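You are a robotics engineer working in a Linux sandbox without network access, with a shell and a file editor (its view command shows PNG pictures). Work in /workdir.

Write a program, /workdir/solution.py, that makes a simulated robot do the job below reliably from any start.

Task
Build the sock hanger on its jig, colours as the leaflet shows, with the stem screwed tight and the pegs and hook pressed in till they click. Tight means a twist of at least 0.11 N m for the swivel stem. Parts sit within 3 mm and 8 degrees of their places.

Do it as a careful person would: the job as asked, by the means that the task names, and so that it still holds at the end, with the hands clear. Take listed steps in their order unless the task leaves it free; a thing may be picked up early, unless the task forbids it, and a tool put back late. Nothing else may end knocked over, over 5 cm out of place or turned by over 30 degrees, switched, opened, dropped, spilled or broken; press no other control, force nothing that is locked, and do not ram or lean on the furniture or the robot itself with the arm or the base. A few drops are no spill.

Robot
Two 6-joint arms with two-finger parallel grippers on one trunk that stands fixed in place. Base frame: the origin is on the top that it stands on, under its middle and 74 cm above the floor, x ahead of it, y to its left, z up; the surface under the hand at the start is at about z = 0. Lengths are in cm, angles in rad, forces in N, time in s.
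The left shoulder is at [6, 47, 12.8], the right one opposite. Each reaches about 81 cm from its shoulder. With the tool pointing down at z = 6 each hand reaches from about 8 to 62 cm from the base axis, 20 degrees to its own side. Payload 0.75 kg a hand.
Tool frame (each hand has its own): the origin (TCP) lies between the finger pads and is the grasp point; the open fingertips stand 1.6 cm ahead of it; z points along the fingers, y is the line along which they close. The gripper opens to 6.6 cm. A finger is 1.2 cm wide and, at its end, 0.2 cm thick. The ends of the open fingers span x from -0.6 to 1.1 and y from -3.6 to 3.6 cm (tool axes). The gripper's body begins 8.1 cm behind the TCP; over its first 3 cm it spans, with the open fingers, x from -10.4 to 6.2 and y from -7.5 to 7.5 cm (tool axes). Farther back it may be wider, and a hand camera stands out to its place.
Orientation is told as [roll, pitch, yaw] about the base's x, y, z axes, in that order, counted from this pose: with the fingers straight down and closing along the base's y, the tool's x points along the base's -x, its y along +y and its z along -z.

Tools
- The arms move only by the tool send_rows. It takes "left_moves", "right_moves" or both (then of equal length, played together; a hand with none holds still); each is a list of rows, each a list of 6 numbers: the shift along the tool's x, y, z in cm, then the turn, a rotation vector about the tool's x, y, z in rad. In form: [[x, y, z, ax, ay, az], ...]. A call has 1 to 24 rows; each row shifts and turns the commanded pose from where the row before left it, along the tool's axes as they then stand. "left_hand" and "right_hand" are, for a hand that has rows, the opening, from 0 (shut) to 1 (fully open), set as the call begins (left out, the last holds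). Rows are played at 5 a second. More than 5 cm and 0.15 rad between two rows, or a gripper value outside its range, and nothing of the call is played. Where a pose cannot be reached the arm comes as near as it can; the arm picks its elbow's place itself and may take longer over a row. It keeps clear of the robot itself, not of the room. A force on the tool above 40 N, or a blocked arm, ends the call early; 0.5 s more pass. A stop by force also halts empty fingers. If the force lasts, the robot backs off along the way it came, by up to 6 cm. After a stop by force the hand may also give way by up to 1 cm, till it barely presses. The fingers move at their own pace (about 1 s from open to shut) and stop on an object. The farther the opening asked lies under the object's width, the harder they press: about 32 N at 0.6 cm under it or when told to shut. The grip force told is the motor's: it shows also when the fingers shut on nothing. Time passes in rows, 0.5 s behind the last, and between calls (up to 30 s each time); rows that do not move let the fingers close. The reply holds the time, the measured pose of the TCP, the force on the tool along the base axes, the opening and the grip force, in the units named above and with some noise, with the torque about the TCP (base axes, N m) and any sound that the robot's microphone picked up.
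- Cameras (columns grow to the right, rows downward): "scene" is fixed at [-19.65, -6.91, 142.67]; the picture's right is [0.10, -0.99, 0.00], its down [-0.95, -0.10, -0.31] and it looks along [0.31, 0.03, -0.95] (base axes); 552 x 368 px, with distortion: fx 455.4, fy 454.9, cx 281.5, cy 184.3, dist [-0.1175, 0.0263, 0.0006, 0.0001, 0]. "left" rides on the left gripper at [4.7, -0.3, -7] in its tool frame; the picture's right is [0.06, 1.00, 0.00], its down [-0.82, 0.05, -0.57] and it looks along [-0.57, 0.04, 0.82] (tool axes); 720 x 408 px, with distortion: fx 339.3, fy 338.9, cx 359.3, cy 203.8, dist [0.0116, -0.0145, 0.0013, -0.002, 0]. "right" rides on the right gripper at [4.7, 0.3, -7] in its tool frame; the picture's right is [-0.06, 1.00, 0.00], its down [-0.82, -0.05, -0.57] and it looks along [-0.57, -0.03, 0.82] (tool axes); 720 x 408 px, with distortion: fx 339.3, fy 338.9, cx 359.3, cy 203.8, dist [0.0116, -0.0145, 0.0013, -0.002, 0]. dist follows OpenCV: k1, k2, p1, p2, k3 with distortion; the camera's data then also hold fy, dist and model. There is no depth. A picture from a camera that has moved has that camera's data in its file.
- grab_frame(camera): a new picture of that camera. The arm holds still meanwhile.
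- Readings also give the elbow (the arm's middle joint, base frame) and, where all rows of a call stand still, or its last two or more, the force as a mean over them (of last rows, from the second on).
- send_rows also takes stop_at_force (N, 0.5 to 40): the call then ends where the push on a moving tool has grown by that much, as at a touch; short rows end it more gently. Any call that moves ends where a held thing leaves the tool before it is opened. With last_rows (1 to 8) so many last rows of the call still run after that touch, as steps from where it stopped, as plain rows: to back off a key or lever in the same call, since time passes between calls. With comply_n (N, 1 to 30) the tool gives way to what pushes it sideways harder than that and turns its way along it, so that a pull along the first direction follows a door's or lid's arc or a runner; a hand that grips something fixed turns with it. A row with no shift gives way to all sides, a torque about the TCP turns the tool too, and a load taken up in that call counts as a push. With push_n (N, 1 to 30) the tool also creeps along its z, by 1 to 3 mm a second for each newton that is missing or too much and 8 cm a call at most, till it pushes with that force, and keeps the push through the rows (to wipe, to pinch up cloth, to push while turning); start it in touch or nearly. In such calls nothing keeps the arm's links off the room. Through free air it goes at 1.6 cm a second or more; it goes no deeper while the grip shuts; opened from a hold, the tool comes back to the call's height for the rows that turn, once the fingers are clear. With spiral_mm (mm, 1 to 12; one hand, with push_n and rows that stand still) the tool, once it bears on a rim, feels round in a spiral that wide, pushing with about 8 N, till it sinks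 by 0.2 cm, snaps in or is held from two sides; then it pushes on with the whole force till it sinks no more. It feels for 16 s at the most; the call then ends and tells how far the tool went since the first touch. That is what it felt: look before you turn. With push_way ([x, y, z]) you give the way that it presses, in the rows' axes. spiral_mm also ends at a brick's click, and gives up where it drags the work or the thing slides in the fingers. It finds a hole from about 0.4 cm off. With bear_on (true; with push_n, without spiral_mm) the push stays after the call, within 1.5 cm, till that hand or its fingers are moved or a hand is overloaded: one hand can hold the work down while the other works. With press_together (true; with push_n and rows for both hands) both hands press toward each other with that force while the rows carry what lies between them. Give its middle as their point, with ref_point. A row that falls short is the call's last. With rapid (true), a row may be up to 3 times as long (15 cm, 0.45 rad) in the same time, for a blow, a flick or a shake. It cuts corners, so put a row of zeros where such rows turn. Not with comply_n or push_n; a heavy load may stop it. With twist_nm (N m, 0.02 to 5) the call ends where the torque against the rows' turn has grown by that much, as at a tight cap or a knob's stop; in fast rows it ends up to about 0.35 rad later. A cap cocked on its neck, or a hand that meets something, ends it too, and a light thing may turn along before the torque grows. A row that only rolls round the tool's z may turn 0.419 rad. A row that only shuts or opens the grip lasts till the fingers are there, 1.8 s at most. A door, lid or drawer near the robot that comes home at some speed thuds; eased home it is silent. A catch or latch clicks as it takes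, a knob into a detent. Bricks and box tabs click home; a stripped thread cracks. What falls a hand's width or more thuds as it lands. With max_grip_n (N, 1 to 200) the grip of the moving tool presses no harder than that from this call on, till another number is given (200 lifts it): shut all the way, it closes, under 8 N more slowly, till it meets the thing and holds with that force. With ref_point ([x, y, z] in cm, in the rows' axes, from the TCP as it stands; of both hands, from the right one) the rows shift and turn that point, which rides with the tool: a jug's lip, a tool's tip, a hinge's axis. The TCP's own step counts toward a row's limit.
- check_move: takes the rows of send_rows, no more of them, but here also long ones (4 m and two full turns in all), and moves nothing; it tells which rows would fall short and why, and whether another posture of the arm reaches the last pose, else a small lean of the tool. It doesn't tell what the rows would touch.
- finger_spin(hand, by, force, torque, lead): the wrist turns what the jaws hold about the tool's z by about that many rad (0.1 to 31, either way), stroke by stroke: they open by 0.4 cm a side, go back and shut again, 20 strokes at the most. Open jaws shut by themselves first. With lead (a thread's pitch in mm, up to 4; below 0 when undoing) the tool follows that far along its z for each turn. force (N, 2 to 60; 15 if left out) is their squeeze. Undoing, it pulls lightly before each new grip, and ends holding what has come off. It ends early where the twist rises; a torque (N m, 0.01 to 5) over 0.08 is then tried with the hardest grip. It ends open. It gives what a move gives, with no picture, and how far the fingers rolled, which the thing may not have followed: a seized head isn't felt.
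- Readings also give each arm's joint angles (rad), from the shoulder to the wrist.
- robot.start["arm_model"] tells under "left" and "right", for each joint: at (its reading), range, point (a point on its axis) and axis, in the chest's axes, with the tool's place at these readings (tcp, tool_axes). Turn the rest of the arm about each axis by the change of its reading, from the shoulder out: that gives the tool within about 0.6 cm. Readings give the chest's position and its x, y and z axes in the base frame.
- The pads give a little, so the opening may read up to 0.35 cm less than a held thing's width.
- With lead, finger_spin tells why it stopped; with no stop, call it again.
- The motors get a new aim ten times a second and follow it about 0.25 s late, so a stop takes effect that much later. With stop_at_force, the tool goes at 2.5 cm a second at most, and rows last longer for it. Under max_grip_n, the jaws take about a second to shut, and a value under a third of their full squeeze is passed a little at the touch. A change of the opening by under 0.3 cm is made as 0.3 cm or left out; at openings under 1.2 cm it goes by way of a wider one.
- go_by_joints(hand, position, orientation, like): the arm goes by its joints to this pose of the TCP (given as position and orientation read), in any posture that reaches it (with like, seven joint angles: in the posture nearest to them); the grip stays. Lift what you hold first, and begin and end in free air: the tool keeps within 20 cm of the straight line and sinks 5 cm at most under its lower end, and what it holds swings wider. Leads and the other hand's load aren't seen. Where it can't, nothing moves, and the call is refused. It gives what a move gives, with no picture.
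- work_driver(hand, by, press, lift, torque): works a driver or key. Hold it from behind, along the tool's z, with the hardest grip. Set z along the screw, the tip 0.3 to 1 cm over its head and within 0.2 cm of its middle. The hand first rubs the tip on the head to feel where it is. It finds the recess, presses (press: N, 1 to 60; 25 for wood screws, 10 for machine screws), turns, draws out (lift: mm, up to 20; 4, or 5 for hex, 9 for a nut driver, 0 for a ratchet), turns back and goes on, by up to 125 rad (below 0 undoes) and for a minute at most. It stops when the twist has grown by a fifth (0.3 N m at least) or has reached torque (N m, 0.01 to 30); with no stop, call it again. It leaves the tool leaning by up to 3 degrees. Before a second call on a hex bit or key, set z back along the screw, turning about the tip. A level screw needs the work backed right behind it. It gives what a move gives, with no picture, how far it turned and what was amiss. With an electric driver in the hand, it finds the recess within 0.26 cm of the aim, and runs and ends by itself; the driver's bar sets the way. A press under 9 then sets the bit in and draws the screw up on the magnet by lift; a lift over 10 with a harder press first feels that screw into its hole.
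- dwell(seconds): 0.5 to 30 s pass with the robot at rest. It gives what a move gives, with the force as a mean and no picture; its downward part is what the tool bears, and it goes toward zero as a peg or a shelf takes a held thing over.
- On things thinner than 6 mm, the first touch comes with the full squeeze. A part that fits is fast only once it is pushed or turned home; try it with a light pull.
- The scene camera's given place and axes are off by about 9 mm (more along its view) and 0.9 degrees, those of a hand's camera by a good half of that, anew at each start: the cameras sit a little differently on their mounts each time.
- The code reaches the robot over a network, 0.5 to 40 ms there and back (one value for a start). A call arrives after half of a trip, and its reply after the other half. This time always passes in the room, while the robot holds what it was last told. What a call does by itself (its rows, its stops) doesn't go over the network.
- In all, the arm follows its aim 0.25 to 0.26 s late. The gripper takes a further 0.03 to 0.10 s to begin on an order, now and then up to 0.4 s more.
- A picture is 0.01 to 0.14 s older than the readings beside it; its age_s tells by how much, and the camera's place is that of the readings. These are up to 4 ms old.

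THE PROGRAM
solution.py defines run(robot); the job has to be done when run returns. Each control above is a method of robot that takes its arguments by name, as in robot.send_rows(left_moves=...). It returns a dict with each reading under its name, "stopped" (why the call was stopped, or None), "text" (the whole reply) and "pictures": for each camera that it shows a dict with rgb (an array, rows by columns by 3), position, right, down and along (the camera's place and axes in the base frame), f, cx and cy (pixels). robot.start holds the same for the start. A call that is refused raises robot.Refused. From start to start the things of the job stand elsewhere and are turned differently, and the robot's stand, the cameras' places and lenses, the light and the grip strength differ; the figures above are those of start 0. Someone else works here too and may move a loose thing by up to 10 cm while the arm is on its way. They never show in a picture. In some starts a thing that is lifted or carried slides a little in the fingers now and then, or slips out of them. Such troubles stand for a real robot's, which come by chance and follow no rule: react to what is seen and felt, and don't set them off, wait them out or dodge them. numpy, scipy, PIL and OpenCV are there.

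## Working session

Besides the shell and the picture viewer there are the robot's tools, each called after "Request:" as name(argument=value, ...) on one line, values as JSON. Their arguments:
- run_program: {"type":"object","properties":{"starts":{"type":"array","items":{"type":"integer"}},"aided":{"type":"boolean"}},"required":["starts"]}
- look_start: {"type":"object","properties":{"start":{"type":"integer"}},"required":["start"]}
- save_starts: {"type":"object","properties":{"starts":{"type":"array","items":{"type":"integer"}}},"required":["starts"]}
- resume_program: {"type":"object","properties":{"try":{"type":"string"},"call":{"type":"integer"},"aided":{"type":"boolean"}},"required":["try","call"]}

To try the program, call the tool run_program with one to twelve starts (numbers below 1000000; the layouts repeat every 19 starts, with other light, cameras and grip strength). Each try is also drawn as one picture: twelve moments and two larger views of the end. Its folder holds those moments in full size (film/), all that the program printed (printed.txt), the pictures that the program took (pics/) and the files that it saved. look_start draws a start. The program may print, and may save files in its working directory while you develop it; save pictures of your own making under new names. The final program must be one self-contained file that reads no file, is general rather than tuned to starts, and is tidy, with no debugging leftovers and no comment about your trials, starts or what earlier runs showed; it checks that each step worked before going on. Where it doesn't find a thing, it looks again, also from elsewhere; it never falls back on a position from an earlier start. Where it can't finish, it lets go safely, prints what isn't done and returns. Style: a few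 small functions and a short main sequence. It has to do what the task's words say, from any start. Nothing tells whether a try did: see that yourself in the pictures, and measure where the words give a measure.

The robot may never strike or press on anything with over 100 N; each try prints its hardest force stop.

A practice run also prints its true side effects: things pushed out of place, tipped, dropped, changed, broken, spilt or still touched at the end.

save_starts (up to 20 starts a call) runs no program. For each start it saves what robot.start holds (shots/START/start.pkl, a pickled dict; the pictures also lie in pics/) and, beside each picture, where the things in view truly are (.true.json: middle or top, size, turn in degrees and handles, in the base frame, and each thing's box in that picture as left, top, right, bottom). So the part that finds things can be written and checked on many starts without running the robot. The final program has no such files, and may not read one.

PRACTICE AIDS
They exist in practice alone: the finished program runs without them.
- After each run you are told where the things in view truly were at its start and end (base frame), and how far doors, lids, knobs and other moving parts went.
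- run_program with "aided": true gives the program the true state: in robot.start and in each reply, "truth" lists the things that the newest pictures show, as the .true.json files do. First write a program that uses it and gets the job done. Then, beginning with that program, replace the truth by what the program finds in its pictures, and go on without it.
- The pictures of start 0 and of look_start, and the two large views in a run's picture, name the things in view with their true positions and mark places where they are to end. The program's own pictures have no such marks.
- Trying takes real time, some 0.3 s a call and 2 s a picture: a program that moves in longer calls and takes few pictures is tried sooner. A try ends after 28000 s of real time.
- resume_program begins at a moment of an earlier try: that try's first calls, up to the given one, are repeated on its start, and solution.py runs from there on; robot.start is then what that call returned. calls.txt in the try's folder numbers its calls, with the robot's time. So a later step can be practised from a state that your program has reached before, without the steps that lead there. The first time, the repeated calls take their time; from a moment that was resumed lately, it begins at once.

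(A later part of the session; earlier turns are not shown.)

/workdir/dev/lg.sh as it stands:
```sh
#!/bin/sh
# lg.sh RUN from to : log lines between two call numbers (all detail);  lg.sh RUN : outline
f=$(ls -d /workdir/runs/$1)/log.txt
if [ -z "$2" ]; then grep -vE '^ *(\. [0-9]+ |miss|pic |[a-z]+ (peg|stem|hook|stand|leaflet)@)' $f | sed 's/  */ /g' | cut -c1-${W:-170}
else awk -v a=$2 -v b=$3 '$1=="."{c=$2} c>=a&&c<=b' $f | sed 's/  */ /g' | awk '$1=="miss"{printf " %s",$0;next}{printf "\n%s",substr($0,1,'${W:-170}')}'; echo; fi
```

```bash
cd /workdir; head -c 600 runs/023_start2/calls.txt; echo; cat runs/023_start2/printed.txt | cut -c1-200 | head -20; cat runs/023_start5/printed.txt | cut -c1-200 | head; grep -n "Refused" runs/023_start5/log.txt | head; cat dev/j1.py; cat dev/t_j.py; cat dev/t_plan2.py dev/t_plan.py
```

```text
1 2.6 s send_rows
2 2.6 s grab_frame
3 5.8 s send_rows
4 5.8 s grab_frame
5 8.8 s send_rows
6 8.8 s grab_frame
7 14.4 s send_rows
8 19.7 s send_rows
9 23.8 s send_rows
10 23.9 s grab_frame
11 29.5 s send_rows
12 30.9 s send_rows
13 30.9 s grab_frame
14 36.7 s send_rows
15 41.2 s send_rows
16 41.2 s grab_frame
17 47.0 s send_rows
18 52.4 s send_rows
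19 56.1 s send_rows
20 56.1 s grab_frame
21 61.9 s send_rows
22 66.6 s send_rows
23 66.6 s grab_frame
24 72.6 s send_rows
25 77.9 s send_rows
26 83.3 s send_rows
27 87.2 s send_rows
28 87.2 s grab_frame
29 91.5 s send_rows
30 91.6 s grab_frame
31 94
Trouble: something is in the way of the left hand
Trouble: the right arm did not arrive
Trouble: the right arm did not arrive
Trouble: the right arm did not arrive
Not done (given up after 4 tries): red peg, red peg, white peg, white peg, white peg, white peg, yellow peg, yellow peg, yellow peg, yellow peg, black stem, blue hook
The hands could not be cleared: the right arm did not arrive
calls 413 pics 82 real 580 cpu 37
Trouble: something is in the way of the left hand
Trouble: something is in the way of the left hand
Trouble: row 1 steps farther than a row can; nothing moved
Trouble: row 1 steps farther than a row can; nothing moved
Not done (given up after 4 tries): red peg, red peg, red peg, red peg, white peg, white peg, white peg, white peg, yellow peg, yellow peg, yellow peg, yellow peg, black stem, blue hook
calls 409 pics 115 real 527 cpu 37
577:  !! press Refused('row 1 steps farther than a row can; nothing moved')
580: !! press_peg Refused('row 1 steps farther than a row can; nothing moved')
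581:!! mount Refused('row 1 steps farther than a row can; nothing moved')
670:  !! press Refused('row 1 steps farther than a row can; nothing moved')
673: !! press_peg Refused('row 1 steps farther than a row can; nothing moved')
674:!! mount Refused('row 1 steps farther than a row can; nothing moved')


def run(robot):
    import pickle
    bench=Bench(robot);D=[];rng=np.random.default_rng(1)
    def rec(arm):
        r=arm.reply;D.append((arm.side,arm.aim,arm.q,r[arm.side+'_wrist_force'],r[arm.side+'_ft_torque'],r['time_s'],r['text']))
    for arm in bench.arms: bench.go(arm,PARK,OPEN)
    for arm in bench.arms:
        q=np.vstack([bench.postures(arm,cameras([x,y*arm.sign,8],AROUND,(0,.5,1.),(24,))) for x,y in ((33,0),(18,20),(45,30),(40,-8))])
        for g in varied(q[q[:,4]>.4],7):
            bench.go(arm,g);rec(arm);c=arm.aim
            for k in range(16):
                a=c+rng.uniform(-1,1,6)*(.03 if k<8 else .014);arm.play(np.linspace(arm.aim,a,3)[1:] if k%2 else np.array([(arm.aim+a)/2,a,a]));rec(arm)
        bench.go(arm,PARK)
    pickle.dump(D,open('j.pkl','wb'))
exec(open('dev/lib.py').read())
for r,s in enumerate((5,10)):
    D=pickle.load(open(f'runs/024_start{s}/j.pkl','rb'));A={k:Arm(stub(0),k) for k in ('left','right')}
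    aim,q=(np.array([d[k] for d in D]).reshape(-1,17,6) for k in (1,2));lag=(aim-q)[:,1:]*1e3;dq=np.diff(q,axis=1)*1e3;G=len(q)
    res=np.zeros_like(lag);bands=[]
    for j in range(6):
        m=np.abs(dq[...,j])>2.5;g=np.nonzero(m)[0];sg=np.sign(dq[...,j][m])
        M=np.c_[np.eye(G)[g],sg];x=np.linalg.lstsq(M,lag[...,j][m],rcond=None)[0];bands.append(x[-1])
        res[...,j]=np.where(m,lag[...,j]-x[:G,None]-x[-1]*np.sign(dq[...,j]),np.nan)
    print('bands',np.array(bands),'res',np.nanstd(res,(0,1)))
    C=[]
    for g in range(G):
        a=A[D[g*17][0]];J=a.jacobian(q[g,0]);R=a.links(q[g,0])[2][:3,:3]
        for k in range(16):
            if np.isfinite(res[g,k]).all(): c=J@res[g,k];C.append(np.r_[R@c[:3]/100,R@c[3:],res[g,k]])
    C=np.array(C);print(len(C),'mm, mrad',C.std(0));print(np.corrcoef(C[:,6:].T))
    print('lag1 autocorr',[round(np.nanmean(res[:,1:,j]*res[:,:-1,j])/np.nanvar(res[...,j]),2) for j in range(6)])
    d=np.diff(aim,axis=1)*1e3;print('corr with step',[round(np.nanmean(res[...,j]*d[...,j])/np.nanstd(res[...,j])/d[...,j].std(),2) for j in range(6)], 'by kind',np.nanstd(res[:,::2],(0,1)),np.nanstd(res[:,1::2],(0,1)),'small',np.nanstd(res[:,9:],(0,1)))
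print(set(l.split(':')[0] for d in D for l in d[6].split('\n')))
exec(open('dev/lib.py').read())
K={k.name:k for k in (PEG,STEM,HOOK,STAND,LEAFLET)}
for s in map(int,sys.argv[1:]):
    b=Bench(stub(0));th,b.ring=pickle.load(open(f'tmp/things{s}.pkl','rb'));b.loose=[Thing(K[k],c,P) for k,c,P in th];b.unseen=[];b.fixed.append(Thing(JIG,None,b.ring))
    for a in b.arms: a.q=PARK
    seats=[Seat(PEG,c,*EYES[4*i+k][:2]) for i,c in enumerate(('red','white','yellow')) for k in range(4)]+[Seat(STEM,'black',0,0),Seat(HOOK,'blue',0,0)];line=[];t0=time.time()
    for seat in seats:
        if not b.all(seat.kind,seat.colour): continue
        try: act,m=plan_pick(b,b.all(seat.kind,seat.colour))
        except Trouble as e: line.append('FAIL');b.loose.remove(b.all(seat.kind,seat.colour)[0]);continue
        x='%s%.1f'%(act[0],m.room);b.loose.remove(m.part)
        if act=='push': x+=str((at(m.poses[4])[:2].round().tolist(),at(m.poses[-1])[:2].round().tolist()))
        if act=='take':
            heights = np.array([HOVER[seat.kind] + 2, HOVER[seat.kind], ENTERED[seat.kind]])
            paths = seat_pose(b, seat, heights) @ turn(Z, np.arange(0, 6.2, np.pi / 18))[:, None] @ inv(m.hold)
            mv = choose(b, [m.arm], paths, 4.4, b.solids())
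            if mv is None or mv.room<.5: x+='(ins %s)'%(mv and round(mv.room,2))
        line.append(x);b.placed[seat]=Thing(seat.kind,seat.colour,seat_pose(b,seat,HOME[seat.kind]))
    print(s,round(time.time()-t0),' '.join(line),flush=True)
exec(open('dev/lib.py').read())
K={k.name:k for k in (PEG,STEM,HOOK,STAND,LEAFLET)};ims=[]
for s in map(int,sys.argv[1:]):
    th,ring=pickle.load(open(f'tmp/things{s}.pkl','rb'));th=[Thing(JIG,'blue',ring)]+[Thing(K[k],c,P) for k,c,P in th][::-1]
    im=np.full((480,840,3),70,np.uint8)
    for t in th:
        for p in t.kind.pieces:
            P=carry(t.pose,p);cv2.fillConvexPoly(im,(hull(np.c_[52.5-P[:,1],64-P[:,0]])*8*8).astype(np.int32),PAL[t.colour] if t.kind is not LEAFLET else (150,150,150),cv2.LINE_AA,3)
    cv2.putText(im,str(s),(5,25),0,1,(255,255,255));ims.append(im)
tile(ims,2)
```

```bash
cd /workdir; grep -rhoiE "(fell|falls?|fall) short[^\"]{0,200}" runs/*/printed.txt runs/*/log.txt 2>/dev/null | sort | uniq -c | sort -rn | head -8; grep -rh "STOP" runs/023*/log.txt | sed 's/.*STOP//' | cut -c1-200 | sort | uniq -c | sort -rn | head -12; cat dev/core.py | sed -n 1,89p | cut -c1-220 | grep -n -i "text" 
```

```text
      1  stopped in row 4 (left hand): the force on the tool passed its limit at 51 N (the readings are from after the stop); the commanded pose is now the measured one
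      1  stopped in row 4 (left hand): the force on the tool passed its limit at 49 N (the readings are from after the stop); the commanded pose is now the measured one
      1  stopped in row 4 (left hand): the force on the tool passed its limit at 42 N (the readings are from after the stop); the commanded pose is now the measured one
      1  stopped in row 4 (left hand): the force on the tool passed its limit at 40 N (the readings are from after the stop); the commanded pose is now the measured one
1:import numpy as np, pickle, cv2, contextlib
53:        extra=[l for l in r['text'].split('\n') if not any(l.startswith(k) for k in ('time_s','left_','right_','chest','left joints','right joints'))]
87:    with open('out.txt','w') as f,contextlib.redirect_stdout(f):
```

```bash
cd /workdir; W=150 sh dev/lg.sh '023*t5' | sed -n 8,75p | cut -c1-150; sed -n 560,578p runs/023_start5/log.txt | sed 's/  */ /g' | cut -c1-170
```

```text
> mount red peg(4.2,4.2) call 107 ev 4
 > fetch peg red call 107 ev 5
 > plan_pick [red peg@[ 47.44 -38.6 1.25][-0.35 -0.93 0.13] red peg@[53.69 24.59 1.25][ 0.98 -0.14 0.13] red peg@[16.63 11.28 1.25][-0.01 -0.99 0.13] 
 < plan_pick [take Move(left room 0.80 score 0.91 w3.3 to [16.63 10.89 2.09] z[ 0. 0.22 -0.98] q[ 1.33 0.32 1.53 -0.05 1.49 -0.24] red peg@[16.63 11.2
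 > check view44 call 110 ev 7
 < check [4, 4, 4] cpu 0.1
 > plan_pick [red peg@[ 47.44 -38.6 1.25][-0.35 -0.93 0.13] red peg@[53.69 24.59 1.25][ 0.98 -0.14 0.13] red peg@[16.65 11.32 1.25][-0.01 -0.99 0.13] 
 < plan_pick [take Move(left room 0.80 score 0.97 w3.3 to [16.64 10.93 2.09] z[ 0. 0.22 -0.98] q[ 1.33 0.32 1.53 -0.05 1.49 -0.24] red peg@[16.65 11.3
 > take Move(left room 0.80 score 0.97 w3.3 to [16.64 10.93 2.09] z[ 0. 0.22 -0.98] q[ 1.33 0.32 1.53 -0.05 1.49 -0.24] red peg@[16.65 11.32 1.25][-0.
 > lift left call 128 ev 10
 < fetch left cpu 0.6
 > set_in left red peg(4.2,4.2) call 131 ev 11
 > hover left red peg(4.2,4.2) call 131 ev 12
 > watch left call 136 ev 13
 < watch red peg@[40.11 -0.52 17.05][0.03 0.04 1. ] hold [-0.13 -0.02 0.68] [-0.92 -0.01 -0.39] TRUE-EST [ 0.12 0.13 -0.05] tilt 1/3 cpu 0.3
 !! set_in Trouble('something is in the way of the left hand')
!! mount Trouble('something is in the way of the left hand')
> clear_hands call 148 ev 14
 > lay_down left call 148 ev 15
> survey call 158 ev 16
 > find_things [view47 view48 view49 view50 view51] call 201 ev 17
 < find_things 0 cpu 3.7
< survey 
> mount red peg(4.2,4.2) call 201 ev 18
 > fetch peg red call 201 ev 19
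 > plan_pick [red peg@[ 47.42 -38.58 1.25][-0.36 -0.92 0.13] red peg@[53.69 24.58 1.25][ 0.98 -0.14 0.13] red peg@[53.93 8.83 1.25][0.02 0.99 0.13] re
 < plan_pick [take Move(left room 0.80 score 0.87 w3.3 to [53.94 9.4 1.98] z[-0.01 -0.43 -0.9 ] q[0.47 0.72 0.93 0.42 1.29 1.96] red peg@[53.93 8.83 1
 > check view67 call 203 ev 21
 < check [4, 4, 4] cpu 0.2
 > plan_pick [red peg@[ 47.42 -38.58 1.25][-0.36 -0.92 0.13] red peg@[53.93 8.95 1.25][0.01 0.99 0.13] red peg@[ 19.62 -24.7 1.25][ 0.74 -0.67 0.13] r
 < plan_pick [take Move(left room 0.80 score 0.97 w3.3 to [53.94 9.52 1.98] z[-0. -0.43 -0.9 ] q[0.47 0.71 0.95 0.42 1.28 1.97] red peg@[53.93 8.95 1.
 > take Move(left room 0.80 score 0.97 w3.3 to [53.94 9.52 1.98] z[-0. -0.43 -0.9 ] q[0.47 0.71 0.95 0.42 1.28 1.97] red peg@[53.93 8.95 1.25][0.01 0.
 > lift left call 219 ev 24
 !! lift Trouble('something is in the way of the left hand')
 !! take Trouble('something is in the way of the left hand')
 !! fetch Trouble('something is in the way of the left hand')
!! mount Trouble('something is in the way of the left hand')
> clear_hands call 220 ev 25
 > lay_down left call 220 ev 26
> survey call 228 ev 27
 > find_things [view68 view69 view70 view71 view72] call 271 ev 28
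 < find_things 0 cpu 3.3
< survey 
> mount red peg(4.2,4.2) call 271 ev 29
 > fetch peg red call 271 ev 30
 > plan_pick [red peg@[ 47.44 -38.58 1.25][-0.35 -0.93 0.13] red peg@[53.69 24.58 1.25][ 0.98 -0.14 0.13] red peg@[54.04 8.95 1.25][0.01 0.99 0.13] re
 < plan_pick [take Move(left room 0.80 score 0.87 w3.3 to [54.04 9.52 1.98] z[-0. -0.43 -0.9 ] q[0.47 0.72 0.94 0.42 1.28 1.97] red peg@[54.04 8.95 1.
 > check view88 call 273 ev 32
 < check [4, 4, 4] cpu 0.2
 > plan_pick [red peg@[ 47.44 -38.58 1.25][-0.35 -0.93 0.13] red peg@[53.66 24.62 1.25][ 0.98 -0.17 0.13] red peg@[54.05 9.05 1.25][0. 0.99 0.13] red 
 < plan_pick [take Move(left room 0.80 score 0.97 w3.3 to [54.05 9.62 1.98] z[-0. -0.43 -0.9 ] q[0.47 0.71 0.95 0.42 1.28 1.97] red peg@[54.05 9.05 1.
 > take Move(left room 0.80 score 0.97 w3.3 to [54.05 9.62 1.98] z[-0. -0.43 -0.9 ] q[0.47 0.71 0.95 0.42 1.28 1.97] red peg@[54.05 9.05 1.25][0. 0.99
 > lift left call 298 ev 35
 < fetch left cpu 0.7
 > set_in left red peg(4.2,4.2) call 302 ev 36
 > hover left red peg(4.2,4.2) call 302 ev 37
 > watch left call 305 ev 38
 < watch red peg@[40.55 -0.22 16.3 ][-0.26 -0.05 0.96] hold [0.25 0.15 1.61] [-0.66 -0. -0.75] TRUE-EST [-0.11 -0.15 0.09] tilt 16/15 cpu 0.5
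 > watch left call 315 ev 39
 < watch red peg@[40.09 -0.48 16.27][ 0. -0. 1.] hold [0.21 0.11 1.61] [-0.67 0. -0.75] TRUE-EST [-0.12 -0.16 0.13] tilt 1/0 cpu 0.6
 > watch left call 327 ev 40
 < watch red peg@[39.94 -0.6 12.73][0. 0. 1.] hold [0.26 0.12 1.56] [-0.67 -0. -0.74] TRUE-EST [-0.07 -0.12 0.07] tilt 1/0 cpu 0.6
 > leave left red peg(4.2,4.2) call 330 ev 41
 > press_peg red peg(4.2,4.2) call 332 ev 42
 > press right arr call 339 ev 43
 !! press Refused('row 1 steps farther than a row can; nothing moved')
 !! press_peg Refused('row 1 steps farther than a row can; nothing moved')
!! mount Refused('row 1 steps farther than a row can; nothing moved')
 . 336 550.4 r 4 [39.5 -0.7 16.58] F [-5.7, -7.5, -3.9] Tz 0.0 w 0.85 0.2 q [-0.02 1.6 -1.43] 
 miss [-0.19 -0.09 0.67]
 . 337 551.8 r 4 [39.87 -0.53 16.19] F [0.8, -0.1, 2.0] Tz 0.05 w 0.85 0.0 q [-0.03 1.58 -1.43] 
 miss [0.18 0.08 0.28]
 . 338 553.1 r 4 [39.62 -0.78 15.57] F [-0.5, 0.2, 0.6] Tz 0.05 w 0.85 0.0 q [-0.02 1.59 -1.43] 
 miss [-0.07 -0.17 -0.34]
 . 339 554.5 r 4 [39.64 -0.51 16.06] F [-5.7, -8.5, -2.6] Tz -0.03 w 0.85 0.0 q [-0.02 1.6 -1.43] 
 miss [-0.05 0.1 0.15]
 > press right arr call 339 ev 43
 . 340 558.3 r 16 [39.61 -0.46 12.22] F [1.3, 2.5, 13.0] Tz 0.02 w 0.85 0.0 q [-0.02 1.42 -1.43] 
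 . 341 559.2 r 2 [39.56 -0.51 11.96] F [-0.3, 0.1, 13.2] Tz -0.02 w 0.82 0.1 q [-0.02 1.41 -1.43] 
 . 342 560.2 r 2 [39.54 -0.55 11.83] F [1.4, 2.1, 17.2] Tz -0.02 w 0.82 0.0 q [-0.02 1.41 -1.43] 
 . 343 561.1 r 2 [39.54 -0.71 11.57] F [0.7, 0.0, 18.9] Tz -0.03 w 0.78 0.1 q [-0.02 1.41 -1.43] 
 . 344 562.1 r 2 [39.51 -0.73 11.57] F [-1.9, -3.2, 19.2] Tz 0.07 w 0.71 0.0 q [-0.02 1.41 -1.43] 
 . 345 563.0 r 2 [39.51 -0.73 11.56] F [-0.3, -1.2, 23.5] Tz 0.0 w 0.71 0.1 q [-0.02 1.41 -1.43] 
 . 346 564.0 r 2 [39.5 -0.71 11.56] F [3.2, 4.0, 30.1] Tz 0.08 w 0.75 0.1 q [-0.02 1.41 -1.43] 
 . 347 564.9 r 2 [39.5 -0.63 11.5 ] F [7.1, 9.6, 34.0] Tz 0.01 w 0.71 0.2 q [-0.02 1.4 -1.43] HEARD snap 
 !! press Refused('row 1 steps farther than a row can; nothing moved')
 . 348 566.7 r 6 [39.08 -1.34 12.55] F [-5.5, -6.6, -1.8] Tz 0.03 w 0.85 0.0 q [-0.02 1.72 -1.44] 
```

```bash
cd /workdir; ls tmp/things*.pkl; OMP_NUM_THREADS=1 python dev/t_plan.py 1 4 9 3 7 8 && echo ok
```

```text
tmp/things0.pkl
tmp/things1.pkl
tmp/things10.pkl
tmp/things11.pkl
tmp/things2.pkl
tmp/things3.pkl
tmp/things4.pkl
tmp/things5.pkl
tmp/things6.pkl
tmp/things7.pkl
tmp/things8.pkl
tmp/things9.pkl
ok
```

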